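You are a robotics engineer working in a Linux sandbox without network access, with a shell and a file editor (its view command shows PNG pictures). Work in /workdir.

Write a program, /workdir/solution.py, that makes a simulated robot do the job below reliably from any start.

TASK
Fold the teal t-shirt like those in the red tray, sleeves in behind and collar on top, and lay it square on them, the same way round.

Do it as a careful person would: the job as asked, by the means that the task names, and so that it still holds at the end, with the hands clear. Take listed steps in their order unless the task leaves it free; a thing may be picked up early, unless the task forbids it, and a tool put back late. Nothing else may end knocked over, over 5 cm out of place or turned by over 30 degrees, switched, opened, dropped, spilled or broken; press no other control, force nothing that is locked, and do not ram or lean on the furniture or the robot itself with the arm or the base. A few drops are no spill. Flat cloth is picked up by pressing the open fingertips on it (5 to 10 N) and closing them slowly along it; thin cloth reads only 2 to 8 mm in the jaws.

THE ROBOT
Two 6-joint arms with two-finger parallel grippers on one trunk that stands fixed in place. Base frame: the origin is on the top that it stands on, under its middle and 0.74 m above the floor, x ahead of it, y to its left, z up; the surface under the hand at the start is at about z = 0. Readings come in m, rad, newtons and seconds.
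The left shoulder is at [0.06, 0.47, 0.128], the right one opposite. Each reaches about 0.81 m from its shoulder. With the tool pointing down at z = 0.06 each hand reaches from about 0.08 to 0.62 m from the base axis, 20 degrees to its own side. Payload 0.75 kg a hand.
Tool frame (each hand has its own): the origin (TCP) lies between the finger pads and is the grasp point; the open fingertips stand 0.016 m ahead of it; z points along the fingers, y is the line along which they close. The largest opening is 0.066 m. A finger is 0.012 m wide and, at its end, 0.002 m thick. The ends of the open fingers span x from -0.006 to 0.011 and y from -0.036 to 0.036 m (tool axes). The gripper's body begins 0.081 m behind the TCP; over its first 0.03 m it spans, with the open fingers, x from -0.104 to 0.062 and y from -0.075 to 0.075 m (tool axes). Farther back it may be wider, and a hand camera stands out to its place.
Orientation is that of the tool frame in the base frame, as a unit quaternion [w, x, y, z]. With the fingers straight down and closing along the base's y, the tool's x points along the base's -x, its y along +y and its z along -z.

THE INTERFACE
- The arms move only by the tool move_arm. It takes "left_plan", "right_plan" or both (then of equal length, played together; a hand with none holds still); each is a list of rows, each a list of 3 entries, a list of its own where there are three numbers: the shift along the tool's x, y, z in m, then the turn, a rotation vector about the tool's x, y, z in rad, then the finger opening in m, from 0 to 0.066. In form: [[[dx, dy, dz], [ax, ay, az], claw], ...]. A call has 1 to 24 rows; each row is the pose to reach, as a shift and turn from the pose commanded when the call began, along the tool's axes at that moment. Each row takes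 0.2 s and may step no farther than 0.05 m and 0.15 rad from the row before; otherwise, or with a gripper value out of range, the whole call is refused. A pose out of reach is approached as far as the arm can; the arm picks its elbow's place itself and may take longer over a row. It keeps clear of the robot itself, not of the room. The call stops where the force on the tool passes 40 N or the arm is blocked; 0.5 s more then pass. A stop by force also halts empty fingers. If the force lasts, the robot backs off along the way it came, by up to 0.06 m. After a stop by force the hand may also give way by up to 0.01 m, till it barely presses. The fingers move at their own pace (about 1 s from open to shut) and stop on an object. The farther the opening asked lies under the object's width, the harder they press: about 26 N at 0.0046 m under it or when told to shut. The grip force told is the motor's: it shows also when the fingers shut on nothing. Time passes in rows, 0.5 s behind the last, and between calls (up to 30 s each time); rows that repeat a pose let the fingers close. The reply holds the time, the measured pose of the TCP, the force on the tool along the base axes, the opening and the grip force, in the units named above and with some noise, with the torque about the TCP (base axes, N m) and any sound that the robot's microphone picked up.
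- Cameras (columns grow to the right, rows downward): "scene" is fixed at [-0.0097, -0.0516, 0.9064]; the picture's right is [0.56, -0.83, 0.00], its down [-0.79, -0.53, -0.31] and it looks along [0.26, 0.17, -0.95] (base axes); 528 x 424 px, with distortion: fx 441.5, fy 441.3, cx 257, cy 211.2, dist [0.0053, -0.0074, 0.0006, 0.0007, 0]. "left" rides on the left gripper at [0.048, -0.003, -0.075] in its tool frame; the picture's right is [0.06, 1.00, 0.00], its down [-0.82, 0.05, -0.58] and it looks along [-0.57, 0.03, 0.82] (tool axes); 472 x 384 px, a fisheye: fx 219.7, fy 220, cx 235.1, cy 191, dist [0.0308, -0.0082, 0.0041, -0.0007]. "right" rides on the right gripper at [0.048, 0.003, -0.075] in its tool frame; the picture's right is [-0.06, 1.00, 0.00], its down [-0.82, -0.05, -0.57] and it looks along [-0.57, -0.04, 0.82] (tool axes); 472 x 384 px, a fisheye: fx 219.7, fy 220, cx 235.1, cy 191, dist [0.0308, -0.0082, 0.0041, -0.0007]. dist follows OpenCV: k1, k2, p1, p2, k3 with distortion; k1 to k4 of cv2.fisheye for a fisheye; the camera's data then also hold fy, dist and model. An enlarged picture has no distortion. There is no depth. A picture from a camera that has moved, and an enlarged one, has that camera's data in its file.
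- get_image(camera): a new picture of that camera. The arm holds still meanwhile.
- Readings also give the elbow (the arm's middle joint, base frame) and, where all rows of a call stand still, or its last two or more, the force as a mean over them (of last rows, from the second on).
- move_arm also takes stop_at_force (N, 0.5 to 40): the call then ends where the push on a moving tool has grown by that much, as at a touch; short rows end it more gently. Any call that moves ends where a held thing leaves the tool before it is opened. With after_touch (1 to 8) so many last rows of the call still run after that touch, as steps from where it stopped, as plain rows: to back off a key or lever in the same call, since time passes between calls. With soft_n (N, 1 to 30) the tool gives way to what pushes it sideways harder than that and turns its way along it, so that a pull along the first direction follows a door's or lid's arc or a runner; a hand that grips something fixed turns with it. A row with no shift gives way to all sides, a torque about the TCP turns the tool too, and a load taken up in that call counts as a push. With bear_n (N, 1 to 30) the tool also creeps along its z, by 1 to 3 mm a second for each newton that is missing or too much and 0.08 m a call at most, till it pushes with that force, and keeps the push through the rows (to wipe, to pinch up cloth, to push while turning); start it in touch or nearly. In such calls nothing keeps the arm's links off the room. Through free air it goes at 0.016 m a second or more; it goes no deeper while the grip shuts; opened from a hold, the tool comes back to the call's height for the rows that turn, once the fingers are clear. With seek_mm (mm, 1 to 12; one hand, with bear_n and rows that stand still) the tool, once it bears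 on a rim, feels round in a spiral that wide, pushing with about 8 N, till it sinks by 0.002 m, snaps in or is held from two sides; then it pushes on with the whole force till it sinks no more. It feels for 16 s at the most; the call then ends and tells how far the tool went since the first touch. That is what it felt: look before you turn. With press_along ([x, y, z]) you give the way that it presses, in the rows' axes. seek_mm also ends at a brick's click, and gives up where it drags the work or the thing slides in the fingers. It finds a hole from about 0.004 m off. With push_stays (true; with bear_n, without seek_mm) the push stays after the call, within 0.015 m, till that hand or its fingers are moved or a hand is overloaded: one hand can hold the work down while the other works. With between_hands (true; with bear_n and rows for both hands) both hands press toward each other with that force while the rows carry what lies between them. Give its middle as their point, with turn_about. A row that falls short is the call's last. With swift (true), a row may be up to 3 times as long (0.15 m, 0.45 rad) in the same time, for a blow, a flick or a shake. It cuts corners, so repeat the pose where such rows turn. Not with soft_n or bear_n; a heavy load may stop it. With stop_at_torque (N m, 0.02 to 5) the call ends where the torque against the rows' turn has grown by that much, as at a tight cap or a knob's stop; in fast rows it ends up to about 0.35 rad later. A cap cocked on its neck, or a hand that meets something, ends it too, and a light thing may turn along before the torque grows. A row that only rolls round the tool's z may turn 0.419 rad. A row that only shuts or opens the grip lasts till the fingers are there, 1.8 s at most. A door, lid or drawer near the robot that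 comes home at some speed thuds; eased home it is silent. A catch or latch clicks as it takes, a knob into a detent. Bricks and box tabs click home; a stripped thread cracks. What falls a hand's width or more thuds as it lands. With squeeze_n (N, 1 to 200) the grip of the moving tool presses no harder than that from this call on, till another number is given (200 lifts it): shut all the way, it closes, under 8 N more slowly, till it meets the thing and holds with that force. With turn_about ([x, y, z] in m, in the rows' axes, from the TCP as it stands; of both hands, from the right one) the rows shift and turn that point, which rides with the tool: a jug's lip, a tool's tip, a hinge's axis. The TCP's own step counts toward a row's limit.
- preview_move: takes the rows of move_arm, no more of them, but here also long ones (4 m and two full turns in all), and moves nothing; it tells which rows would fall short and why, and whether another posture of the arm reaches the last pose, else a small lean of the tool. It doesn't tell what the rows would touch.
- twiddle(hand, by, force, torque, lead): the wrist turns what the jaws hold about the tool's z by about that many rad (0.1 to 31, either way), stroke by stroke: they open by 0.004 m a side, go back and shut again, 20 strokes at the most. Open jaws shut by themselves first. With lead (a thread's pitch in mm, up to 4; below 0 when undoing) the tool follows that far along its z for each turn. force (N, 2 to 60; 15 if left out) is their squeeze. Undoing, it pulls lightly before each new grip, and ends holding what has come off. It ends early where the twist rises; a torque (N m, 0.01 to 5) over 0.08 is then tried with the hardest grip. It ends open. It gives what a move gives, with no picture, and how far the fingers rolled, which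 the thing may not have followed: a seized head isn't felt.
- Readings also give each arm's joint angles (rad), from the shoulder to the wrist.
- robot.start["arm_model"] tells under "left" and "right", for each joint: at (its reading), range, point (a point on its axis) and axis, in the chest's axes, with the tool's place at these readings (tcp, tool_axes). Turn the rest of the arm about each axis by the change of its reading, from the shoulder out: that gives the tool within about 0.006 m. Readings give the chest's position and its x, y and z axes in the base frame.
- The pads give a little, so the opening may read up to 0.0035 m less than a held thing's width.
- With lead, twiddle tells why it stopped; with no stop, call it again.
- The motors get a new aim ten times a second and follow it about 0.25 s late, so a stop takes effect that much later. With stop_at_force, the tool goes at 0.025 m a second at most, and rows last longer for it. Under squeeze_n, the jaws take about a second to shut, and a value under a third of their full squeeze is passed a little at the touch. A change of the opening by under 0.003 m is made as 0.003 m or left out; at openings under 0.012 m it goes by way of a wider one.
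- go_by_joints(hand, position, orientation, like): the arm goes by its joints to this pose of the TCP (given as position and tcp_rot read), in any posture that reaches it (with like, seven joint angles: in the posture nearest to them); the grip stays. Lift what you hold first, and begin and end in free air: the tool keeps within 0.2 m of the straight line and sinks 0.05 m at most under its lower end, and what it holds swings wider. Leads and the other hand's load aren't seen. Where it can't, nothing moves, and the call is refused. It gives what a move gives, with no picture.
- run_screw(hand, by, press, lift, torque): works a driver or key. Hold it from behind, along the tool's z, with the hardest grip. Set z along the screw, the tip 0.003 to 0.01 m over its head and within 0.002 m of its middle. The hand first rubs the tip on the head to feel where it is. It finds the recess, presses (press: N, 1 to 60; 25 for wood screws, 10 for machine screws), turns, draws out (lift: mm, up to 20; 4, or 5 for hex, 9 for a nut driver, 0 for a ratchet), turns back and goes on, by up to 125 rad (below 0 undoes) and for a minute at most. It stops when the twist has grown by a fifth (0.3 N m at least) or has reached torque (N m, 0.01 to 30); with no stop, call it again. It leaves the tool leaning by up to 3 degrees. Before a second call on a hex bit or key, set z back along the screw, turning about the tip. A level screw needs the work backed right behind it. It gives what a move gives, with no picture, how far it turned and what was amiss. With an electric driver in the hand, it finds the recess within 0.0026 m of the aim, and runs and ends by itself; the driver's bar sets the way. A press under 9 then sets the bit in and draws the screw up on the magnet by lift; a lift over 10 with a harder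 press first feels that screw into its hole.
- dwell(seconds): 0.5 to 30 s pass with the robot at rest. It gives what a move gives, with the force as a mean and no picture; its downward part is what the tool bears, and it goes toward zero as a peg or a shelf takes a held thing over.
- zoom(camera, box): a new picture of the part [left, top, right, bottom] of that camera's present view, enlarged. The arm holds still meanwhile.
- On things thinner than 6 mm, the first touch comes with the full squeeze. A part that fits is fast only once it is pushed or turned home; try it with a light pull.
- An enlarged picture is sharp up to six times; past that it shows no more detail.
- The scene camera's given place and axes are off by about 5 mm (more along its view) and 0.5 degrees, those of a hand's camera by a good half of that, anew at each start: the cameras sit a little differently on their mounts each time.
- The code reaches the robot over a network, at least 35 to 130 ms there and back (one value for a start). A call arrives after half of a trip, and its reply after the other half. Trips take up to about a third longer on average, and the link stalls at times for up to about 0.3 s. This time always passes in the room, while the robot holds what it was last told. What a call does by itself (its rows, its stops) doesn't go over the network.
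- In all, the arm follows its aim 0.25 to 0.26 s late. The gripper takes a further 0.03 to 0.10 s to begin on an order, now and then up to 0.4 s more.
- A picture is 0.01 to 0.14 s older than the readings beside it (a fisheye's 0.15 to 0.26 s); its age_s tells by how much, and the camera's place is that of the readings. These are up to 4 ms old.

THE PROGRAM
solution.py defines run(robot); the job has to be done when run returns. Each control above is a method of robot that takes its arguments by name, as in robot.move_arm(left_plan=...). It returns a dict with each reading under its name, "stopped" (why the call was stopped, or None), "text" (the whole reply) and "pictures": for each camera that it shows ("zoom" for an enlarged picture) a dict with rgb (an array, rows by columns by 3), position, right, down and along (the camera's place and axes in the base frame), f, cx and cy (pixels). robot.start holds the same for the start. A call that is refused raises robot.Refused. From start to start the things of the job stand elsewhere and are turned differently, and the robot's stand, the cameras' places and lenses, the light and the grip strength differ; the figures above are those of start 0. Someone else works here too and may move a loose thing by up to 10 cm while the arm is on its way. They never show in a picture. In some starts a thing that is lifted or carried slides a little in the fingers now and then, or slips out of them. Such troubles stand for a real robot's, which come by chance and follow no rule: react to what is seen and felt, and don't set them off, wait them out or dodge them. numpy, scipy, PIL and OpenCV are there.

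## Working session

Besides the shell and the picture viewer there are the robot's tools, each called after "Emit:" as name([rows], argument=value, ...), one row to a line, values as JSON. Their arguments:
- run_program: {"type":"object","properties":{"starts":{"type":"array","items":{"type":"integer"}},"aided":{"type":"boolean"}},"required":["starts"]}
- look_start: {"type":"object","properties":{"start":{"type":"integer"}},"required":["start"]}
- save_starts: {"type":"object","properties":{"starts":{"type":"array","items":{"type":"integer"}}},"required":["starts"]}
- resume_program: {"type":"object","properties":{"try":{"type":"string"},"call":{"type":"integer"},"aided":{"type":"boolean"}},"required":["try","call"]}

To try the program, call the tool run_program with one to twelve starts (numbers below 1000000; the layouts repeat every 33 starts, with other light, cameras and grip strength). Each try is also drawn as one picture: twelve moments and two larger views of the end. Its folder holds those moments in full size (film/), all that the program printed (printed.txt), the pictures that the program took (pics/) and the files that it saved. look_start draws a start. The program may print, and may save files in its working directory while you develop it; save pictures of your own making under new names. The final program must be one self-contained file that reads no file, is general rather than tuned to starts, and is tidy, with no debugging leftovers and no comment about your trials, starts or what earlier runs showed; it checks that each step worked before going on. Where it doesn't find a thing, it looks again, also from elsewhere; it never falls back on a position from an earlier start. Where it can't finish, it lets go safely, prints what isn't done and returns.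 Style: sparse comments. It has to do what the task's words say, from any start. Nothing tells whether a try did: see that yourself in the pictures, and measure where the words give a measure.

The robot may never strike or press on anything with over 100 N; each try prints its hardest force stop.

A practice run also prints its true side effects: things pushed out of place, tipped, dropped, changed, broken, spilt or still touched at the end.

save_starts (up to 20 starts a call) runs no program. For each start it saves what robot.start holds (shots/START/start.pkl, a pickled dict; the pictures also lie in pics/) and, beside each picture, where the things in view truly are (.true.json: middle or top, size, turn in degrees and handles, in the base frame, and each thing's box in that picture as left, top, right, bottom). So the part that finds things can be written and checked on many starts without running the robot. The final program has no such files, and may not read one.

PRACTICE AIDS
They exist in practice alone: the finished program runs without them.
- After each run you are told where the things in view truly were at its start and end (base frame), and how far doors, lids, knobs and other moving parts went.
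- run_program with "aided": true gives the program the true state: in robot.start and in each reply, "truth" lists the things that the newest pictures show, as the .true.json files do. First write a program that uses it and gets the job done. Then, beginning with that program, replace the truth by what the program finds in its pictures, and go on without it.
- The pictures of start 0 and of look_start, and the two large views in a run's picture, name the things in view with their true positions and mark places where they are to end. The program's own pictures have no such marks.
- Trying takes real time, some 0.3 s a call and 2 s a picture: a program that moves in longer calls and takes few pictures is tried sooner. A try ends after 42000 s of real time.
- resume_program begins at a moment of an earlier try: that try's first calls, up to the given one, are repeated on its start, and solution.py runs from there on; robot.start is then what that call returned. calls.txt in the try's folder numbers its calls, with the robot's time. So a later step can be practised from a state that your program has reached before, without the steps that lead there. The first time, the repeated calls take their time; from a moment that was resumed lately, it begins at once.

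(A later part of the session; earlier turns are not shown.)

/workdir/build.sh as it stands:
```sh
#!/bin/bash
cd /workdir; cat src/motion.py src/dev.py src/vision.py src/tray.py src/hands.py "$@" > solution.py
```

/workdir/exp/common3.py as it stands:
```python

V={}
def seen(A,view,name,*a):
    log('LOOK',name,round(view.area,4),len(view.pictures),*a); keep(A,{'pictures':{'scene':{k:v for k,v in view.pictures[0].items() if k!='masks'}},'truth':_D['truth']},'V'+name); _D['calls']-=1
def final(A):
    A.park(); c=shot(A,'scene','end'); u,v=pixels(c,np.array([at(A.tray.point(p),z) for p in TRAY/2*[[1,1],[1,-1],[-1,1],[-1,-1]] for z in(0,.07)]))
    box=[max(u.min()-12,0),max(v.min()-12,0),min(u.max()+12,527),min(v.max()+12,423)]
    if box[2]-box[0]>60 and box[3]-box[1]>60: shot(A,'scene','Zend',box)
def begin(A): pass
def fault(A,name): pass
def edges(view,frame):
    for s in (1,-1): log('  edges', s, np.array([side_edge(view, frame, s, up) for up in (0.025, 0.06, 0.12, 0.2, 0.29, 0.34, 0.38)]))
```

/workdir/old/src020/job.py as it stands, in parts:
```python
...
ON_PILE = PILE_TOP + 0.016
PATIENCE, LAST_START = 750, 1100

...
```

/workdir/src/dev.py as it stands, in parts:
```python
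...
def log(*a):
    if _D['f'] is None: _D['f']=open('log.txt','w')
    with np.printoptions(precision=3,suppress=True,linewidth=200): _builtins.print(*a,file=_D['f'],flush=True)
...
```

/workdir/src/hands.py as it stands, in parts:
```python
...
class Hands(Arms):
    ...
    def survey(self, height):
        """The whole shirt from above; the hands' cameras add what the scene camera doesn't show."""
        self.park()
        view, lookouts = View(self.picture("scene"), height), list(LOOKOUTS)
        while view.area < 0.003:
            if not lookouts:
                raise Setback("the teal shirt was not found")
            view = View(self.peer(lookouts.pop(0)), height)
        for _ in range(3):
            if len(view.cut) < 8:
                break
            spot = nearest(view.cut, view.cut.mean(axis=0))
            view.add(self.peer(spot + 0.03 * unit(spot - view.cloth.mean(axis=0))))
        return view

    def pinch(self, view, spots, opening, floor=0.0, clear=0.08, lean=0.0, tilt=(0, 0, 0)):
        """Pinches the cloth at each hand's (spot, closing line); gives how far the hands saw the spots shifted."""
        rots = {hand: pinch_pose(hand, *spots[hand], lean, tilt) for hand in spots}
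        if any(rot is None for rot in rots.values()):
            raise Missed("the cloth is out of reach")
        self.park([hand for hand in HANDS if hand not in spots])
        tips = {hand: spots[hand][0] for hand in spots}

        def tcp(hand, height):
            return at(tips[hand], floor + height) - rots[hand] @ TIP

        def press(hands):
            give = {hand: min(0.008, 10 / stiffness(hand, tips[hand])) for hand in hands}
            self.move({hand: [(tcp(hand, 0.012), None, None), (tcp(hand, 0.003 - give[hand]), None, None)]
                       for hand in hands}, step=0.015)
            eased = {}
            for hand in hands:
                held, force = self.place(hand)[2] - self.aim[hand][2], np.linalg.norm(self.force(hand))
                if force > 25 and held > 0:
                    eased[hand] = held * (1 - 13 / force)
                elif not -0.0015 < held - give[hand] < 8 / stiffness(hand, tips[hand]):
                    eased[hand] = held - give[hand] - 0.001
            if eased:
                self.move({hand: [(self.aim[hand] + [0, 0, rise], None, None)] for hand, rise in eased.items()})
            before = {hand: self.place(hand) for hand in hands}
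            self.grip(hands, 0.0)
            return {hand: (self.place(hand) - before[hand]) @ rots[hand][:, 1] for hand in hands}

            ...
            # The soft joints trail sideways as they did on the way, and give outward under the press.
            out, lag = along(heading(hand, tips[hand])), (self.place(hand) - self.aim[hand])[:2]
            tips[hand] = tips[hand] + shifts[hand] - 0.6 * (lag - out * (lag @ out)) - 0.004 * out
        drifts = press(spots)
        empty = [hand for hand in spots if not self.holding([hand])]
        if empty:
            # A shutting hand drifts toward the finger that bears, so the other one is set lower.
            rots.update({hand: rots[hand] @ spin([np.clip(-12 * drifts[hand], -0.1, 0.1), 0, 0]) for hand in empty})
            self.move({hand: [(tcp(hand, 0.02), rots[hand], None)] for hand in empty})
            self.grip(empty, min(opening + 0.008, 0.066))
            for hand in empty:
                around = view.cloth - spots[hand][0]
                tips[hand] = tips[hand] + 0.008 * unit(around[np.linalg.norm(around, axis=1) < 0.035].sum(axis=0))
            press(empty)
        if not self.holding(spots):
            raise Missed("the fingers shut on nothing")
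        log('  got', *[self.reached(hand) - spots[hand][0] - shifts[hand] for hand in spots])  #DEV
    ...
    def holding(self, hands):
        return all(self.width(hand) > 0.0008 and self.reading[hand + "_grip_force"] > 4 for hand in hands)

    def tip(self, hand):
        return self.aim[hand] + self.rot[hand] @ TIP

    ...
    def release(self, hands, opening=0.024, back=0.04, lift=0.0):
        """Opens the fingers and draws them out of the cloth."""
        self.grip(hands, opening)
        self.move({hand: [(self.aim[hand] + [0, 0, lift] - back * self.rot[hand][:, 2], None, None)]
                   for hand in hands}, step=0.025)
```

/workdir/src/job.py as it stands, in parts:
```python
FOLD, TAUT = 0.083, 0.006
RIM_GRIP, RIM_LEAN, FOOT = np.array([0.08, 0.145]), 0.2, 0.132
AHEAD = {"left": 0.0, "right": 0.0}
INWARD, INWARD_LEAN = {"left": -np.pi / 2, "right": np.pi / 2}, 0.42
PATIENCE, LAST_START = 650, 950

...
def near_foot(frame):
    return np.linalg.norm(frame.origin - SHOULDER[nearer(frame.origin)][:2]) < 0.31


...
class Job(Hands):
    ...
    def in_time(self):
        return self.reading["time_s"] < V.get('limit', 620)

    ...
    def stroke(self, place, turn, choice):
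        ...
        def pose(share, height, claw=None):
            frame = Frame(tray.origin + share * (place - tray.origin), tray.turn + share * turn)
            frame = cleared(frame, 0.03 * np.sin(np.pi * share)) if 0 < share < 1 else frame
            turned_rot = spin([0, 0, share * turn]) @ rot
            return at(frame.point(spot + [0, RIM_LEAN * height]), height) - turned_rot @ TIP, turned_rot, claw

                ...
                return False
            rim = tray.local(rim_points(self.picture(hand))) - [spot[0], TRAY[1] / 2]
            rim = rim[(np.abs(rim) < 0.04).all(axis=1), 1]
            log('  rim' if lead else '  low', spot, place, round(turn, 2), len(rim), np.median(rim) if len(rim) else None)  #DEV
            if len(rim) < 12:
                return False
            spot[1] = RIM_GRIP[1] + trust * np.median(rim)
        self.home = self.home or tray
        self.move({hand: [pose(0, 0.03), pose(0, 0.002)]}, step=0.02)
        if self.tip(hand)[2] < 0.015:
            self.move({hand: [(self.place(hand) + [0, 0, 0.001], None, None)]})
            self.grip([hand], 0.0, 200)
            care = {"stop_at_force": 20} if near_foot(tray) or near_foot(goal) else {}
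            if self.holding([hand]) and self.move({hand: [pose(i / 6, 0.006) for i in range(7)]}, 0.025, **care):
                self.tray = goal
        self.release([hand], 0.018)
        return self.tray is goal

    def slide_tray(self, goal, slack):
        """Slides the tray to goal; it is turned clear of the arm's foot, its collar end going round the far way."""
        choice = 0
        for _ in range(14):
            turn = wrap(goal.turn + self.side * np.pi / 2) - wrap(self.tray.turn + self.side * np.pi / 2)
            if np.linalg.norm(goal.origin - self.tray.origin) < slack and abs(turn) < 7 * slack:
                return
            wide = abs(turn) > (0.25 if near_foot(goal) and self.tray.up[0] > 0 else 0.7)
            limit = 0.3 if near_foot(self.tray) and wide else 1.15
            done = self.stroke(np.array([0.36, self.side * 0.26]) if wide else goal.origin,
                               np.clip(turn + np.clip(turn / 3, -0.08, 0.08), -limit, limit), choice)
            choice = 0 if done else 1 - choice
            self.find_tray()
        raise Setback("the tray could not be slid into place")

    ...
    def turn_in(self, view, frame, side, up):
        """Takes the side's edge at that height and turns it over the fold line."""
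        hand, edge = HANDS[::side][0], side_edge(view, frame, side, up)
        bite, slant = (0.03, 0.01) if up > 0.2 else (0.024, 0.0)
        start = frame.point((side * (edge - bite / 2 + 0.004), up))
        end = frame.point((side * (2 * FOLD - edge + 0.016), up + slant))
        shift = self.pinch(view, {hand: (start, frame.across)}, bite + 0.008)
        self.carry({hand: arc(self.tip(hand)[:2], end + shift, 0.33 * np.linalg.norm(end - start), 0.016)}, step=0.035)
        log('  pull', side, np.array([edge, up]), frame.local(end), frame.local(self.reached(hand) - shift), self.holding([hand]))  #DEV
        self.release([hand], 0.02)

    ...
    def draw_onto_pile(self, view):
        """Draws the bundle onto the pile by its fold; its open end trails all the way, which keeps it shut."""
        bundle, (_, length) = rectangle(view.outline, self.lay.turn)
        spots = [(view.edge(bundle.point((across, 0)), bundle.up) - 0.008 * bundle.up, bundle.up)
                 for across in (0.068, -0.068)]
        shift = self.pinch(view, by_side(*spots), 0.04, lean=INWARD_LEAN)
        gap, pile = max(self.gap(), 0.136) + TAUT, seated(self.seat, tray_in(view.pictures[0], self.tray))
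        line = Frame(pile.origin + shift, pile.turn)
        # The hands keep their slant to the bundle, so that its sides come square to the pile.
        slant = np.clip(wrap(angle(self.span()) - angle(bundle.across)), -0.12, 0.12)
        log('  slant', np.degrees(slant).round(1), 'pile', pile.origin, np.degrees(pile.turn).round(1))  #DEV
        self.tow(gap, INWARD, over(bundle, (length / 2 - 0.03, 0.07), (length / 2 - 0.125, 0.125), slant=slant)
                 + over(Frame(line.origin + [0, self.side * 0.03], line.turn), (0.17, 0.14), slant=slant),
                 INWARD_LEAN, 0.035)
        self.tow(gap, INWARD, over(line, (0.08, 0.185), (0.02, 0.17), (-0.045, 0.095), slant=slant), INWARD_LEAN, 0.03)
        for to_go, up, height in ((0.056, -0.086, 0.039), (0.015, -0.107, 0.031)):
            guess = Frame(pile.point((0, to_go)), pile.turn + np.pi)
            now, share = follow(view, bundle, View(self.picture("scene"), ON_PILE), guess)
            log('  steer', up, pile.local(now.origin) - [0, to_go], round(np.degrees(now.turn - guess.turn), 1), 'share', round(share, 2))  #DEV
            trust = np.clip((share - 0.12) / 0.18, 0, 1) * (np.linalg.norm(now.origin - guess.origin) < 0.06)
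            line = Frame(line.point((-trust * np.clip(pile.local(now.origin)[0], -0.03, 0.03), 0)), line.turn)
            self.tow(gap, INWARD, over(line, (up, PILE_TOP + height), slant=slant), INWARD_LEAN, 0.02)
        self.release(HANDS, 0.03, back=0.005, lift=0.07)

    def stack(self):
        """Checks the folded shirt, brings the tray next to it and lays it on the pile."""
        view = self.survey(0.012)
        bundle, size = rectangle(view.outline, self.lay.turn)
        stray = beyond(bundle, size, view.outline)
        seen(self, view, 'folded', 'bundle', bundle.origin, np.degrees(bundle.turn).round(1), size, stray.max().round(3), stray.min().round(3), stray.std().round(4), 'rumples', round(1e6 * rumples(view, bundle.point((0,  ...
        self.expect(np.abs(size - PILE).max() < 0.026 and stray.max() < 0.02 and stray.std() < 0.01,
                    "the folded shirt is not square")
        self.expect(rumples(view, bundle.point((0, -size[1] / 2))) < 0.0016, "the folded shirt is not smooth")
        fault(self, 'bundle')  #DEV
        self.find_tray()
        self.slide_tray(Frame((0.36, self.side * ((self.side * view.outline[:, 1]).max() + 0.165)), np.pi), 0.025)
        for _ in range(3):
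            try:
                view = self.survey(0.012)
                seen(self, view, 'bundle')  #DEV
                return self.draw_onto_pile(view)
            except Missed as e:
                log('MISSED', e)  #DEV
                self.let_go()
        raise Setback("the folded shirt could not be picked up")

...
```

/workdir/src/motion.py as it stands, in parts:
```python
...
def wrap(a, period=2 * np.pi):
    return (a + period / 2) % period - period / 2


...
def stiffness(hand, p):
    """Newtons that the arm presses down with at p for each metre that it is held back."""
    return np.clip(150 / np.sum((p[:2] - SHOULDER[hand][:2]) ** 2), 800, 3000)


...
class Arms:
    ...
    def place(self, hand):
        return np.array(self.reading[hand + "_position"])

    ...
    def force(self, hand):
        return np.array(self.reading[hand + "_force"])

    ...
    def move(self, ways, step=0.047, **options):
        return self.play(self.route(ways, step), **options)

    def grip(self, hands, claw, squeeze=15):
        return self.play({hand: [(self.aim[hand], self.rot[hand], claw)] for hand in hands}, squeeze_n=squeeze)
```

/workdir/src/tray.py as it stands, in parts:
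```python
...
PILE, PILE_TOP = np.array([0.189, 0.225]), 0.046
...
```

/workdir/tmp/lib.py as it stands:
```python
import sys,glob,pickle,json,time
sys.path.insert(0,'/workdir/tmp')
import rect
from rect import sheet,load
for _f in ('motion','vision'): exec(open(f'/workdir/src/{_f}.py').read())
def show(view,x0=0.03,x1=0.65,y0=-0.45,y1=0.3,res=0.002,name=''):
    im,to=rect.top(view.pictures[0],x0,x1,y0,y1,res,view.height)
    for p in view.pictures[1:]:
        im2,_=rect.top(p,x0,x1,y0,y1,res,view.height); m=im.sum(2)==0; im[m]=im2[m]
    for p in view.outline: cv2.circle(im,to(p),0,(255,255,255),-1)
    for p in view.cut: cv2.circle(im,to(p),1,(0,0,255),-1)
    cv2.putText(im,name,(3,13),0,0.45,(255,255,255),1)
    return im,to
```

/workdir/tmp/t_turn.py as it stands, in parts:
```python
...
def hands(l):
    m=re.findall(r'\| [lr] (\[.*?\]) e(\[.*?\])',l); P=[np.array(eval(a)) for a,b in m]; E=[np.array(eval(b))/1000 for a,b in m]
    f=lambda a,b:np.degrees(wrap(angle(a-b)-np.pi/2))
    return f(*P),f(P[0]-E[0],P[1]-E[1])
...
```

```bash
cd /workdir && python3 - <<'E'
import re
def sub(path, pairs):
    s=open(path).read()
    for a,b in pairs:
        assert s.count(a)==1,(path,a,s.count(a))
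        s=s.replace(a,b)
    open(path,'w').write(s)
sub('src/job.py',[
("np.array([0.08, 0.145]), 0.2","np.array([0.08, 0.144]), 0.2"),
("PATIENCE, LAST_START = 650, 950","PATIENCE, LAST_START = 750, 1100"),
("V.get('limit', 620)","LAST_START"),
('''        self.move({hand: [pose(0, 0.03), pose(0, 0.002)]}, step=0.02)
        if self.tip(hand)[2] < 0.015:
            self.move({hand: [(self.place(hand) + [0, 0, 0.001], None, None)]})
            self.grip([hand], 0.0, 200)
            care = {"stop_at_force": 20} if near_foot(tray) or near_foot(goal) else {}
            if self.holding([hand]) and self.move({hand: [pose(i / 6, 0.006) for i in range(7)]}, 0.025, **care):
                self.tray = goal
        self.release([hand], 0.018)
''','''        for _ in range(3):
            self.move({hand: [pose(0, 0.03), pose(0, 0.002)]}, step=0.02)
            if self.tip(hand)[2] > 0.015:
                break
            landed = self.place(hand)
            self.move({hand: [(landed + [0, 0, 0.001], None, None)]})
            self.grip([hand], 0.0, 200)
            if self.holding([hand]):
                care = {"stop_at_force": 20} if near_foot(tray) or near_foot(goal) else {}
                if self.move({hand: [pose(i / 6, 0.006) for i in range(7)]}, 0.025, **care):
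                    self.tray = goal
                break
            # A finger that has landed on top of the rim draws the hand its way.
            spot[1] += np.clip((self.place(hand) - landed)[:2] @ tray.up, -0.007, 0.007)
            log('  regrip', spot)  #DEV
            self.move({hand: [pose(0, 0.045)]})
            self.grip([hand], 0.028)
        self.release([hand], 0.018)
'''),
('''        choice = 0
        for _ in range(14):
            turn = wrap(goal.turn + self.side * np.pi / 2) - wrap(self.tray.turn + self.side * np.pi / 2)
            if np.linalg.norm(goal.origin - self.tray.origin) < slack and abs(turn) < 7 * slack:
                return
''','''        choice = near = 0
        for _ in range(14):
            turn = wrap(goal.turn + self.side * np.pi / 2) - wrap(self.tray.turn + self.side * np.pi / 2)
            off = max(np.linalg.norm(goal.origin - self.tray.origin), abs(turn) / 7)
            if off < slack * (1 + 0.2 * min(near, 2)):
                return
            near += off < 1.6 * slack
'''),
("np.clip(turn / 3, -0.08, 0.08)","np.clip(turn / 2, -0.09, 0.09)"),
('''        bite, slant = (0.03, 0.01) if up > 0.2 else (0.024, 0.0)
''','''        bite, short, slant = (0.03, 0.01, 0.01) if up > 0.2 else (0.024, 0.016, 0.0)
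'''),
("2 * FOLD - edge + 0.016","2 * FOLD - edge + short"),
("(0.015, -0.107, 0.031)","(0.015, -0.103, 0.031)"),
("np.abs(size - PILE).max() < 0.026 and","np.abs(size + 0.003 - PILE).max() < 0.023 and"),
("< 0.0016, \"the folded","< 0.0015, \"the folded"),
])
sub('src/hands.py',[
('''                held, force = self.place(hand)[2] - self.aim[hand][2], np.linalg.norm(self.force(hand))
                if force > 25 and held > 0:
                    eased[hand] = held * (1 - 13 / force)
                elif not -0.0015 < held - give[hand] < 8 / stiffness(hand, tips[hand]):
                    eased[hand] = held - give[hand] - 0.001
''','''                held, force = self.place(hand)[2] - self.aim[hand][2], np.linalg.norm(self.force(hand))
                excess = held - give[hand]
                if force > 25 and held > 0:
                    eased[hand] = held * (1 - 13 / force)
                elif excess > 8 / stiffness(hand, tips[hand]) or excess < -0.0015 and force < 20:
                    eased[hand] = excess - 0.001
'''),
("[(tcp(hand, 0.02), rots[hand], None)] for hand in empty","[(tcp(hand, 0.045), rots[hand], None)] for hand in empty"),
])
E
./build.sh src/job.py exp/common3.py && time python3 tmp/fake.py 0 1 2 7 8
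```

```text
0 ok 430 short: [] 0 roll (np.float64(2.71), 'right', [0.18, 0.18, 0.38], 149) bend (np.float64(0.33), 'left', [0.17, 0.17, 0.04], 288)
1 ok 231 short: [] 0 roll (np.float64(1.41), 'left', [0.14, -0.05, 0.06], 81) bend (np.float64(0.33), 'right', [0.17, -0.17, 0.04], 152)
2 ok 215 short: [] 0 roll (np.float64(1.4), 'left', [0.15, -0.06, 0.12], 69) bend (np.float64(0.33), 'right', [0.17, -0.17, 0.04], 135)
7 ok 431 short: [] 0 roll (np.float64(2.69), 'right', [0.18, 0.17, 0.38], 150) bend (np.float64(0.32), 'left', [0.17, 0.17, 0.04], 289)
8 ok 220 short: [] 0 roll (np.float64(1.41), 'left', [0.15, -0.06, 0.12], 76) bend (np.float64(0.33), 'right', [0.17, -0.17, 0.04], 139)
real	1m3.945s
user	1m7.847s
sys	0m8.070s
```

```bash
cd /workdir && mkdir -p old/src028 && cp src/*.py old/src028/
```

```text
(no output)
```

Emit:
run_program(starts=[528,535,539,542,546,549,550,551,553,554,555,557])

```text
start 528: the program ran to its end; ended at 383 s after 281 calls; force stops 0; side effects: none; picture: runs/028_start528/film.png
truly, at the start (base frame, m): teal t-shirt middle [0.205, 0.037, 0.032], its own corners (two of the hem, then the upper outer ends) [[0.126, 0.032, 0.001], [0.198, 0.041, 0.001], [0.255, -0.061, 0.001], [0.149, 0.114, 0.001]], the middle of its top edge [0.289, 0.015, 0.005], 21% lying open; folded yellow t-shirt middle [0.162, -0.238, 0.035], turned -97.0 degrees; folded white t-shirt middle [0.161, -0.24, 0.014], turned -99.0 degrees; red linen tray middle [0.16, -0.234, 0.007], turned -98.0 degrees
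truly, at the end (base frame, m): teal t-shirt middle [0.14, -0.231, 0.059], its own corners (two of the hem, then the upper outer ends) [[0.199, -0.28, 0.054], [0.212, -0.213, 0.057], [0.138, -0.217, 0.05], [0.132, -0.265, 0.052]], the middle of its top edge [0.259, -0.246, 0.047], 31% lying open; folded yellow t-shirt middle [0.161, -0.241, 0.035], turned -100.0 degrees; folded white t-shirt middle [0.16, -0.242, 0.014], turned -102.0 degrees; red linen tray middle [0.159, -0.237, 0.007], turned -101.0 degrees

start 535: the program ran to its end; ended at 486 s after 308 calls; force stops 0; side effects: none; picture: runs/028_start535/film.png
truly, at the start (base frame, m): teal t-shirt middle [0.22, 0.065, 0.032], its own corners (two of the hem, then the upper outer ends) [[0.146, 0.093, 0.001], [0.216, 0.071, 0.001], [0.226, -0.045, 0.001], [0.201, 0.158, 0.001]], the middle of its top edge [0.288, 0.011, 0.005], 21% lying open; folded yellow t-shirt middle [0.189, -0.217, 0.035], turned -77.0 degrees; folded white t-shirt middle [0.188, -0.208, 0.014], turned -79.0 degrees; red linen tray middle [0.186, -0.215, 0.007], turned -78.0 degrees
truly, at the end (base frame, m): teal t-shirt middle [0.181, -0.205, 0.059], its own corners (two of the hem, then the upper outer ends) [[0.258, -0.17, 0.055], [0.272, -0.213, 0.056], [0.198, -0.173, 0.067], [0.155, -0.182, 0.054]], the middle of its top edge [0.294, -0.176, 0.047], 29% lying open; folded yellow t-shirt middle [0.194, -0.205, 0.035], turned -78.0 degrees; folded white t-shirt middle [0.194, -0.195, 0.014], turned -80.0 degrees; red linen tray middle [0.19, -0.203, 0.007], turned -79.0 degrees

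start 539: the program ran to its end; ended at 263 s after 188 calls; force stops 0; side effects: none; picture: runs/028_start539/film.png
truly, at the start (base frame, m): teal t-shirt middle [0.376, -0.08, 0.032], its own corners (two of the hem, then the upper outer ends) [[0.455, -0.09, 0.001], [0.382, -0.084, 0.001], [0.346, 0.027, 0.001], [0.416, -0.165, 0.001]], the middle of its top edge [0.298, -0.042, 0.005], 21% lying open; folded yellow t-shirt middle [0.336, 0.269, 0.035], turned 87.0 degrees; folded white t-shirt middle [0.337, 0.269, 0.014], turned 84.0 degrees; red linen tray middle [0.338, 0.266, 0.007], turned 85.0 degrees
truly, at the end (base frame, m): teal t-shirt middle [0.349, 0.252, 0.06], its own corners (two of the hem, then the upper outer ends) [[0.279, 0.242, 0.055], [0.281, 0.297, 0.055], [0.337, 0.277, 0.054], [0.323, 0.19, 0.058]], the middle of its top edge [0.233, 0.254, 0.047], 29% lying open; folded yellow t-shirt middle [0.333, 0.256, 0.035], turned 81.0 degrees; folded white t-shirt middle [0.335, 0.258, 0.014], turned 79.0 degrees; red linen tray middle [0.333, 0.253, 0.007], turned 79.0 degrees

start 542: the program ran to its end; ended at 241 s after 179 calls; force stops 0; side effects: none; picture: runs/028_start542/film.png
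truly, at the start (base frame, m): teal t-shirt middle [0.303, 0.013, 0.032], its own corners (two of the hem, then the upper outer ends) [[0.381, 0.026, 0.001], [0.31, 0.01, 0.001], [0.244, 0.107, 0.001], [0.365, -0.058, 0.001]], the middle of its top edge [0.217, 0.028, 0.005], 21% lying open; folded yellow t-shirt middle [0.381, 0.356, 0.035], turned 84.0 degrees; folded white t-shirt middle [0.383, 0.358, 0.014], turned 81.0 degrees; red linen tray middle [0.384, 0.352, 0.007], turned 83.0 degrees
truly, at the end (base frame, m): teal t-shirt middle [0.399, 0.336, 0.06], its own corners (two of the hem, then the upper outer ends) [[0.319, 0.334, 0.055], [0.325, 0.356, 0.053], [0.402, 0.348, 0.054], [0.409, 0.308, 0.067]], the middle of its top edge [0.278, 0.323, 0.047], 27% lying open; folded yellow t-shirt middle [0.385, 0.34, 0.035], turned 82.0 degrees; folded white t-shirt middle [0.387, 0.343, 0.014], turned 80.0 degrees; red linen tray middle [0.387, 0.337, 0.007], turned 81.0 degrees

start 546: the program ran to its end; ended at 616 s after 435 calls; force stops 0; side effects: none; picture: runs/028_start546/film.png
truly, at the start (base frame, m): teal t-shirt middle [0.285, 0.036, 0.032], its own corners (two of the hem, then the upper outer ends) [[0.363, 0.05, 0.001], [0.292, 0.034, 0.001], [0.225, 0.129, 0.001], [0.348, -0.034, 0.001]], the middle of its top edge [0.199, 0.05, 0.005], 21% lying open; folded yellow t-shirt middle [0.338, 0.336, 0.035], turned 86.0 degrees; folded white t-shirt middle [0.34, 0.336, 0.014], turned 84.0 degrees; red linen tray middle [0.341, 0.333, 0.007], turned 85.0 degrees
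truly, at the end (base frame, m): teal t-shirt middle [0.36, 0.322, 0.058], its own corners (two of the hem, then the upper outer ends) [[0.281, 0.3, 0.054], [0.279, 0.362, 0.055], [0.364, 0.376, 0.061], [0.354, 0.267, 0.061]], the middle of its top edge [0.247, 0.348, 0.047], 30% lying open; folded yellow t-shirt middle [0.34, 0.328, 0.035], turned 84.0 degrees; folded white t-shirt middle [0.342, 0.33, 0.014], turned 82.0 degrees; red linen tray middle [0.343, 0.325, 0.007], turned 83.0 degrees
Setback: the folded shirt is not square

start 549: the program ran to its end; ended at 217 s after 163 calls; force stops 0; side effects: none; picture: runs/028_start549/film.png
truly, at the start (base frame, m): teal t-shirt middle [0.22, -0.035, 0.032], its own corners (two of the hem, then the upper outer ends) [[0.298, -0.02, 0.001], [0.227, -0.037, 0.001], [0.158, 0.057, 0.001], [0.285, -0.104, 0.001]], the middle of its top edge [0.134, -0.023, 0.005], 21% lying open; folded yellow t-shirt middle [0.351, 0.321, 0.035], turned 98.0 degrees; folded white t-shirt middle [0.351, 0.313, 0.014], turned 95.0 degrees; red linen tray middle [0.355, 0.318, 0.007], turned 96.0 degrees
truly, at the end (base frame, m): teal t-shirt middle [0.36, 0.316, 0.059], its own corners (two of the hem, then the upper outer ends) [[0.283, 0.273, 0.055], [0.274, 0.354, 0.057], [0.366, 0.316, 0.059], [0.374, 0.269, 0.063]], the middle of its top edge [0.248, 0.285, 0.047], 29% lying open; folded yellow t-shirt middle [0.349, 0.319, 0.035], turned 102.0 degrees; folded white t-shirt middle [0.35, 0.31, 0.014], turned 99.0 degrees; red linen tray middle [0.351, 0.316, 0.007], turned 100.0 degrees

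start 550: the program ran to its end; ended at 240 s after 183 calls; force stops 0; side effects: none; picture: runs/028_start550/film.png
truly, at the start (base frame, m): teal t-shirt middle [0.366, -0.098, 0.032], its own corners (two of the hem, then the upper outer ends) [[0.443, -0.077, 0.001], [0.373, -0.1, 0.001], [0.298, -0.011, 0.001], [0.435, -0.162, 0.001]], the middle of its top edge [0.279, -0.092, 0.005], 20% lying open; folded yellow t-shirt middle [0.356, 0.237, 0.035], turned 102.0 degrees; folded white t-shirt middle [0.357, 0.228, 0.014], turned 99.0 degrees; red linen tray middle [0.36, 0.235, 0.007], turned 100.0 degrees
truly, at the end (base frame, m): teal t-shirt middle [0.365, 0.241, 0.058], its own corners (two of the hem, then the upper outer ends) [[0.302, 0.163, 0.055], [0.286, 0.258, 0.055], [0.379, 0.26, 0.062], [0.392, 0.181, 0.06]], the middle of its top edge [0.247, 0.226, 0.045], 29% lying open; folded yellow t-shirt middle [0.362, 0.244, 0.035], turned 108.0 degrees; folded white t-shirt middle [0.348, 0.232, 0.014], turned 103.0 degrees; red linen tray middle [0.349, 0.238, 0.007], turned 104.0 degrees

start 551: the program ran to its end; ended at 247 s after 170 calls; force stops 0; side effects: none; picture: runs/028_start551/film.png
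truly, at the start (base frame, m): teal t-shirt middle [0.351, 0.033, 0.032], its own corners (two of the hem, then the upper outer ends) [[0.429, 0.014, 0.001], [0.357, 0.027, 0.001], [0.333, 0.142, 0.001], [0.382, -0.057, 0.001]], the middle of its top edge [0.278, 0.079, 0.005], 21% lying open; folded yellow t-shirt middle [0.337, 0.394, 0.035], turned 110.0 degrees; folded white t-shirt middle [0.339, 0.389, 0.014], turned 108.0 degrees; red linen tray middle [0.341, 0.392, 0.007], turned 109.0 degrees
truly, at the end (base frame, m): teal t-shirt middle [0.355, 0.375, 0.06], its own corners (two of the hem, then the upper outer ends) [[0.277, 0.351, 0.061], [0.269, 0.369, 0.062], [0.35, 0.405, 0.054], [0.407, 0.348, 0.061]], the middle of its top edge [0.253, 0.327, 0.046], 29% lying open; folded yellow t-shirt middle [0.355, 0.375, 0.035], turned 112.0 degrees; folded white t-shirt middle [0.358, 0.372, 0.014], turned 109.0 degrees; red linen tray middle [0.359, 0.374, 0.007], turned 111.0 degrees

start 553: the program ran to its end; ended at 1064 s after 764 calls; force stops 0; side effects: none; picture: runs/028_start553/film.png
truly, at the start (base frame, m): teal t-shirt middle [0.323, -0.047, 0.032], its own corners (two of the hem, then the upper outer ends) [[0.402, -0.046, 0.001], [0.329, -0.051, 0.001], [0.278, 0.054, 0.001], [0.374, -0.127, 0.001]], the middle of its top edge [0.24, -0.021, 0.005], 21% lying open; folded yellow t-shirt middle [0.414, 0.251, 0.035], turned 86.0 degrees; folded white t-shirt middle [0.415, 0.252, 0.014], turned 84.0 degrees; red linen tray middle [0.416, 0.248, 0.007], turned 85.0 degrees
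truly, at the end (base frame, m): teal t-shirt middle [0.439, 0.213, 0.06], its own corners (two of the hem, then the upper outer ends) [[0.358, 0.223, 0.059], [0.37, 0.263, 0.055], [0.438, 0.216, 0.061], [0.44, 0.166, 0.062]], the middle of its top edge [0.316, 0.197, 0.047], 30% lying open; folded yellow t-shirt middle [0.417, 0.234, 0.035], turned 82.0 degrees; folded white t-shirt middle [0.418, 0.237, 0.014], turned 80.0 degrees; red linen tray middle [0.419, 0.231, 0.007], turned 81.0 degrees
Setback: the cloth slipped or an arm was stopped
Setback: the folded shirt is not square

start 554: the program ran to its end; ended at 976 s after 640 calls; force stops 0; side effects: none; picture: runs/028_start554/film.png
truly, at the start (base frame, m): teal t-shirt middle [0.283, -0.013, 0.032], its own corners (two of the hem, then the upper outer ends) [[0.361, -0.026, 0.001], [0.289, -0.018, 0.001], [0.256, 0.094, 0.001], [0.32, -0.1, 0.001]], the middle of its top edge [0.206, 0.027, 0.005], 21% lying open; folded yellow t-shirt middle [0.308, 0.33, 0.035], turned 119.0 degrees; folded white t-shirt middle [0.312, 0.331, 0.014], turned 116.0 degrees; red linen tray middle [0.312, 0.328, 0.007], turned 118.0 degrees
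truly, at the end (base frame, m): teal t-shirt middle [0.323, 0.306, 0.057], its own corners (two of the hem, then the upper outer ends) [[0.275, 0.23, 0.054], [0.234, 0.32, 0.057], [0.278, 0.335, 0.055], [0.329, 0.284, 0.052]], the middle of its top edge [0.211, 0.269, 0.048], 30% lying open; folded yellow t-shirt middle [0.306, 0.306, 0.035], turned 120.0 degrees; folded white t-shirt middle [0.31, 0.307, 0.014], turned 118.0 degrees; red linen tray middle [0.31, 0.304, 0.007], turned 119.0 degrees
Setback: the folded shirt is not square
Setback: the folded shirt is not square
Not as it should be: the shirt does not lie square on the pile

start 555: the program ran to its end; ended at 261 s after 182 calls; force stops 0; side effects: none; picture: runs/028_start555/film.png
truly, at the start (base frame, m): teal t-shirt middle [0.32, -0.018, 0.032], its own corners (two of the hem, then the upper outer ends) [[0.395, -0.043, 0.001], [0.325, -0.023, 0.001], [0.311, 0.092, 0.001], [0.342, -0.109, 0.001]], the middle of its top edge [0.25, 0.035, 0.005], 20% lying open; folded yellow t-shirt middle [0.277, 0.254, 0.035], turned 95.0 degrees; folded white t-shirt middle [0.277, 0.248, 0.014], turned 92.0 degrees; red linen tray middle [0.28, 0.251, 0.007], turned 94.0 degrees
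truly, at the end (base frame, m): teal t-shirt middle [0.291, 0.244, 0.057], its own corners (two of the hem, then the upper outer ends) [[0.24, 0.208, 0.055], [0.25, 0.276, 0.058], [0.237, 0.235, 0.057], [0.242, 0.177, 0.057]], the middle of its top edge [0.165, 0.267, 0.047], 33% lying open; red linen tray middle [0.283, 0.251, 0.007], turned 92.0 degrees

start 557: the program ran to its end; ended at 217 s after 164 calls; force stops 0; side effects: none; picture: runs/028_start557/film.png
truly, at the start (base frame, m): teal t-shirt middle [0.348, -0.016, 0.032], its own corners (two of the hem, then the upper outer ends) [[0.419, 0.02, 0.001], [0.356, -0.016, 0.001], [0.263, 0.055, 0.001], [0.429, -0.064, 0.001]], the middle of its top edge [0.262, -0.029, 0.005], 21% lying open; folded yellow t-shirt middle [0.375, 0.36, 0.035], turned 98.0 degrees; folded white t-shirt middle [0.375, 0.352, 0.014], turned 96.0 degrees; red linen tray middle [0.378, 0.358, 0.007], turned 97.0 degrees
truly, at the end (base frame, m): teal t-shirt middle [0.384, 0.363, 0.059], its own corners (two of the hem, then the upper outer ends) [[0.322, 0.335, 0.054], [0.326, 0.353, 0.057], [0.346, 0.431, 0.054], [0.409, 0.268, 0.032]], the middle of its top edge [0.258, 0.357, 0.047], 30% lying open; folded yellow t-shirt middle [0.366, 0.359, 0.035], turned 103.0 degrees; folded white t-shirt middle [0.367, 0.349, 0.014], turned 100.0 degrees; red linen tray middle [0.369, 0.356, 0.007], turned 102.0 degrees
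```

```bash
cd /workdir && for d in runs/028_*; do echo "== $d"; grep -E "LOOK folded|INSPECT|SETB|GAVE|MISSED|regrip" $d/log.txt | cut -c1-150; done; rm -f tmp/v.png; python3 tmp/placed2.py '028_*'
```

```text
== runs/028_start528
LOOK folded 0.0433 1 bundle [0.249 0.088] 3.5 [0.2   0.217] 0.018 -0.03 0.0067 rumples 428
  INSPECT [ 0.003 -0.011] -0.2 [0.196 0.219] off 0.015 out 0.012 flaps 0.012 rumples 416
  INSPECT [ 0.006 -0.008] 0.6 [0.196 0.212] off 0.015 out 0.012 flaps 0.012 rumples 1080
== runs/028_start535
LOOK folded 0.0396 1 bundle [0.255 0.101] 3.4 [0.179 0.218] 0.014 -0.01 0.0045 rumples 32
  INSPECT [ 0.    -0.003] 0.7 [0.183 0.214] off 0.01 out 0.013 flaps 0.013 rumples 168
  INSPECT [0.004 0.   ] 0.8 [0.184 0.208] off 0.01 out 0.012 flaps 0.012 rumples 284
== runs/028_start539
LOOK folded 0.0418 1 bundle [ 0.246 -0.103] 0.4 [0.186 0.222] 0.017 -0.019 0.0058 rumples 136
  INSPECT [ 0.    -0.009] 1.0 [0.186 0.209] off 0.019 out 0.013 flaps 0.013 rumples 52
  INSPECT [-0.001 -0.009] 1.2 [0.186 0.21 ] off 0.018 out 0.012 flaps 0.012 rumples 52
== runs/028_start542
LOOK folded 0.0375 1 bundle [ 0.249 -0.094] -2.4 [0.174 0.215] 0.01 -0.018 0.0044 rumples 84
  INSPECT [-0.001 -0.002] 3.4 [0.176 0.212] off 0.014 out 0.013 flaps 0.013 rumples 96
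  INSPECT [-0.001 -0.001] 3.6 [0.176 0.213] off 0.015 out 0.013 flaps 0.013 rumples 76
== runs/028_start546
LOOK folded 0.044 2 bundle [ 0.257 -0.104] -0.6 [0.211 0.21 ] 0.016 -0.029 0.006 rumples 4
SETBACK the folded shirt is not square 161.1 None
LOOK folded 0.0413 2 bundle [ 0.25  -0.098] 4.6 [0.195 0.21 ] 0.011 -0.018 0.0038 rumples 0
  INSPECT [-0.    -0.011] -1.2 [0.198 0.212] off 0.02 out 0.01 flaps 0.014 rumples 52
  INSPECT [-0.002 -0.011] -0.6 [0.198 0.211] off 0.019 out 0.011 flaps 0.015 rumples 12
== runs/028_start549
LOOK folded 0.0408 1 bundle [ 0.251 -0.077] -4.0 [0.189 0.217] 0.01 -0.018 0.0048 rumples 220
  INSPECT [-0.003 -0.003] 1.7 [0.184 0.212] off 0.012 out 0.011 flaps 0.011 rumples 120
  INSPECT [-0.001 -0.003] 2.2 [0.183 0.211] off 0.013 out 0.012 flaps 0.012 rumples 76
== runs/028_start550
LOOK folded 0.0403 1 bundle [ 0.249 -0.09 ] 2.2 [0.19  0.214] 0.014 -0.023 0.0061 rumples 392
  INSPECT [-0.001 -0.008] -2.0 [0.186 0.208] off 0.02 out 0.009 flaps 0.009 rumples 32
  INSPECT [-0.001 -0.009] -1.9 [0.186 0.208] off 0.021 out 0.01 flaps 0.01 rumples 20
== runs/028_start551
LOOK folded 0.0403 1 bundle [ 0.245 -0.095] -0.6 [0.187 0.214] 0.011 -0.018 0.0051 rumples 20
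  INSPECT [0.002 0.009] 1.1 [0.189 0.205] off 0.021 out 0.009 flaps 0.009 rumples 288
  INSPECT [0.002 0.008] 1.2 [0.189 0.206] off 0.02 out 0.009 flaps 0.009 rumples 56
== runs/028_start553
SETBACK the cloth slipped or an arm was stopped 158.2 stopped in row 6 (left hand): the held thing left the tool; the commanded pose is now the measur
LOOK folded 0.0369 1 bundle [ 0.252 -0.078] 11.3 [0.175 0.218] 0.021 -0.025 0.0098 rumples 2804
SETBACK the folded shirt is not square 500.4 None
MISSED the cloth is out of reach
MISSED the cloth is out of reach
MISSED the cloth is out of reach
LOOK folded 0.0402 1 bundle [ 0.279 -0.087] -4.3 [0.18  0.224] 0.012 -0.029 0.0068 rumples 780
  INSPECT [ 0.012 -0.012] 3.3 [0.191 0.217] off 0.021 out 0.012 flaps 0.014 rumples 492
  INSPECT [ 0.011 -0.012] 3.3 [0.191 0.219] off 0.02 out 0.013 flaps 0.014 rumples 748
== runs/028_start554
LOOK folded 0.0399 1 bundle [ 0.247 -0.087] 7.1 [0.191 0.211] 0.023 -0.032 0.0082 rumples 416
SETBACK the folded shirt is not square 182.4 None
LOOK folded 0.0402 1 bundle [ 0.232 -0.09 ] 2.9 [0.182 0.222] 0.021 -0.031 0.0075 rumples 924
SETBACK the folded shirt is not square 603.5 None
LOOK folded 0.0409 1 bundle [ 0.23  -0.083] 1.2 [0.187 0.221] 0.013 -0.033 0.0074 rumples 576
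  INSPECT [ 0.005 -0.005] -8.8 [0.192 0.213] off 0.027 out 0.009 flaps 0.009 rumples 124
  INSPECT [ 0.006 -0.007] -8.7 [0.194 0.213] off 0.028 out 0.01 flaps 0.01 rumples 56
== runs/028_start555
LOOK folded 0.0429 1 bundle [ 0.252 -0.105] 2.3 [0.185 0.229] 0.012 -0.014 0.0039 rumples 292
  INSPECT [-0.001 -0.003] -4.8 [0.196 0.229] off 0.014 out 0.015 flaps 0.015 rumples 60
  INSPECT [-0.002 -0.002] -4.1 [0.198 0.231] off 0.015 out 0.013 flaps 0.013 rumples 32
== runs/028_start557
LOOK folded 0.0441 1 bundle [ 0.233 -0.097] -2.1 [0.195 0.226] 0.019 -0.029 0.0069 rumples 676
  INSPECT [-0.005 -0.004] -6.4 [0.184 0.22 ] off 0.021 out 0.011 flaps 0.011 rumples 376
  INSPECT [-0.006 -0.005] -7.2 [0.183 0.22 ] off 0.023 out 0.011 flaps 0.011 rumples 164
```

View /workdir/tmp/v.png

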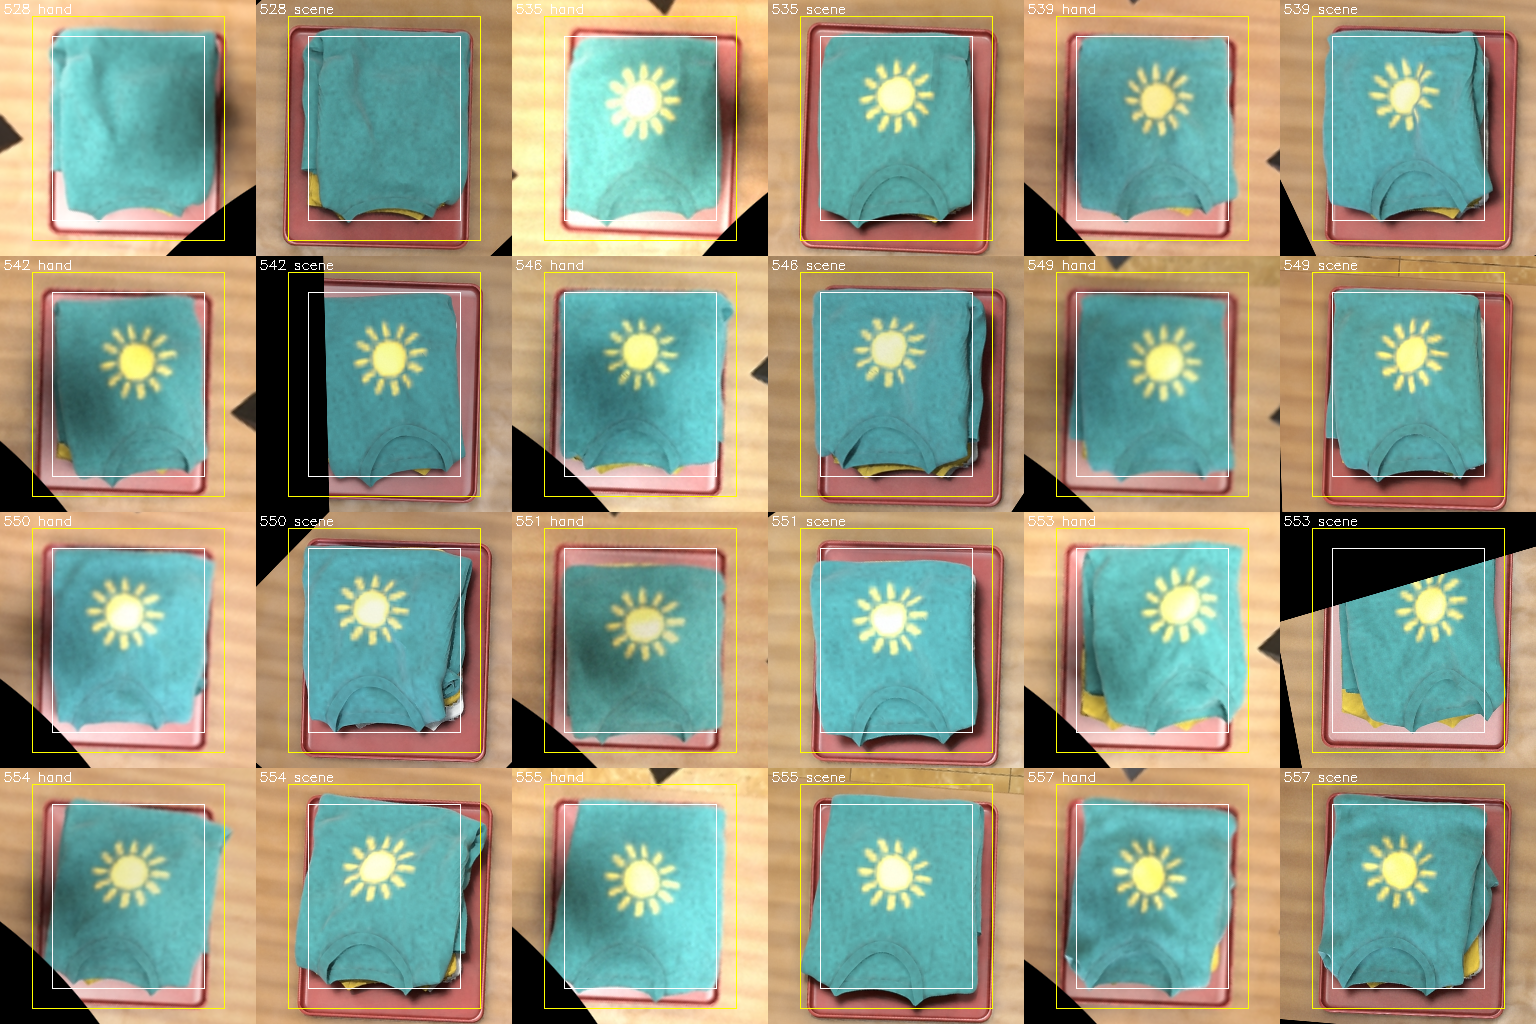

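```bash
cd /workdir && grep -E "LOOK|^flat|^drag|SETB|MISSED|  pull" runs/028_start528/log.txt | grep -v TEXT | cut -c1-170; grep -E "^  pic" runs/028_start528/log.txt | grep " V" | awk '{printf "%s:%s ",$1,$3}'; echo; cat tmp/pk.py; cat tmp/folded.py; grep -h "^flat" runs/02[678]_*/log.txt | awk '{print $2, $4}' | awk '$1<0.012{printf "%.4f/%.5f ", $1,$2}'
```

```text
LOOK s 0.029 1 hem 0.0 ['heaped']
LOOK s 0.0955 1 hem 0.9354318 ['heaped', 'spread']
flat 0.13900506 sun 0.0 [0.19 0.06] 0.07874416540736523
LOOK s 0.1407 1 hem 0.96222794 ['heaped', 'spread', 'laid']
flat 0.0030384152 sun 0.00026817186 [0.093 0.085] 0.04687314546672979
  pull 1 [0.156 0.06 ] [0.026 0.06 ] [0.033 0.059] True
  pull -1 [0.153 0.06 ] [-0.029  0.06 ] [-0.034  0.06 ] True
LOOK f 0.1077 1
  pull 1 [0.186 0.287] [-0.01   0.297] [-0.004  0.294] True
  pull -1 [0.199 0.275] [0.023 0.285] [0.02  0.283] True
LOOK f 0.0781 1
drag tops [0.418 0.427] gap 0.13600000000000004 panel [0.001 0.109] -0.012819810472900262
LOOK folded 0.0433 1 bundle [0.249 0.088] 3.5 [0.2   0.217] 0.018 -0.03 0.0067 rumples 428
LOOK bundle 0.0433 1
pic24:Vs pic28:Vs pic32:Vs pic36:Vf pic40:Vf pic45:Vfolded pic53:Vbundle 
import sys,glob; sys.path.insert(0,'/workdir/tmp')
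from rect import *
# pk.py cols scale run:a-b,c ...
ims=[]
for a in sys.argv[3:]:
    run,sel=a.split(':'); 
    for s in sel.split(','):
        if s[0].isdigit():
            lo,hi=(s.split('-')*2)[:2]; fs=[f for i in range(int(lo),int(hi)+1) for f in glob.glob(f'/workdir/runs/{run}/r{i:03d}_*.pkl')]
        else: fs=sorted(glob.glob(f'/workdir/runs/{run}/r*_{s}.pkl'))
        for f in fs:
            c,r=load(f); im=cv2.resize(c['rgb'][:,:,::-1],None,fx=float(sys.argv[2])*472/c['rgb'].shape[1],fy=float(sys.argv[2])*472/c['rgb'].shape[1],interpolation=cv2.INTER_AREA); cv2.putText(im,f.split('runs/')[1][:-4],(3,13),0,0.45,(255,255,255),1); ims.append(im)
sheet(ims,int(sys.argv[1]),'/workdir/tmp/v.png')
import sys,re; sys.path.insert(0,'/workdir/tmp')
from rect import *
num=lambda s:[float(x) for x in re.findall(r'-?\d+\.\d*(?:e-?\d+)?',s)]
ims=[]
for pat in sys.argv[1:]:
  for d in sorted(glob.glob('/workdir/runs/'+pat)):
    L=[l for l in open(d+'/log.txt') if 'TEXT' not in l]
    for i,l in enumerate(L):
        if l.startswith('LOOK folded') and 'bundle' in l:
            D=[j for j in range(i) if L[j].startswith('drag')][-1]; p=num(L[D]); A=[num(x) for x in L[:D] if x.startswith('  aim')][-2:]
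            n=int(re.search(r'pic(\d+)',L[i+1])[1]); f=num(l.split('bundle')[1])
            im=draw(glob.glob(f'{d}/r{n:03d}_*.pkl')[0],grid=False,res=0.00125,x0=f[0]-.16,x1=f[0]+.16,y0=f[1]-.14,y1=f[1]+.14)
            g=re.findall(r'g([\d.]+)/',L[D+1])
            cv2.putText(im,'gap %.0f/%.0f g%s %s L%.0f W%.0f'%(1000*p[2],1000*(A[0][1]-A[1][1]),*g,1000*f[4],1000*f[3]),(2,im.shape[0]-5),0,0.38,(0,0,0),1); ims.append(im)
sheet(ims,6,'/workdir/tmp/v.png')
0.0034/0.00238 0.0025/0.00000 0.0052/0.00000 0.0044/0.00000 0.0023/0.00000 0.0060/0.00000 0.0028/0.00086 0.0041/0.00000 0.0015/0.00000 0.0029/0.00000 0.0017/0.00000 0.0047/0.00228 0.0026/0.00000 0.0029/0.00167 0.0022/0.00000 0.0025/0.00000 0.0042/0.00000 0.0046/0.00000 0.0028/0.00284 0.0017/0.00000 0.0046/0.00000 0.0042/0.00000 0.0031/0.00000 0.0046/0.00162 0.0051/0.00000 0.0050/0.00000 0.0042/0.00000 0.0030/0.00277 0.0032/0.00000 0.0078/0.00000 0.0112/0.00087 0.0105/0.00072 0.0071/0.00000 0.0104/0.00000 0.0041/0.00000 0.0030/0.00027 0.0060/0.00060 0.0030/0.00000 0.0032/0.00000 0.0052/0.00000 0.0024/0.00000 0.0068/0.00000 0.0049/0.00000 0.0035/0.00000 0.0090/0.00000 0.0022/0.00000 0.0026/0.00106 0.0072/0.00000 0.0101/0.00099 0.0034/0.00000 0.0053/0.00000 0.0077/0.00062 0.0029/0.00000 0.0044/0.00000 0.0088/0.00000 0.0056/0.00000 
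```

```bash
cd /workdir && rm -f tmp/v.png; python3 tmp/pk.py 3 1.05 028_start528:28,32,36,40,45 028_start535:Vs
```

```text
(no output)
```

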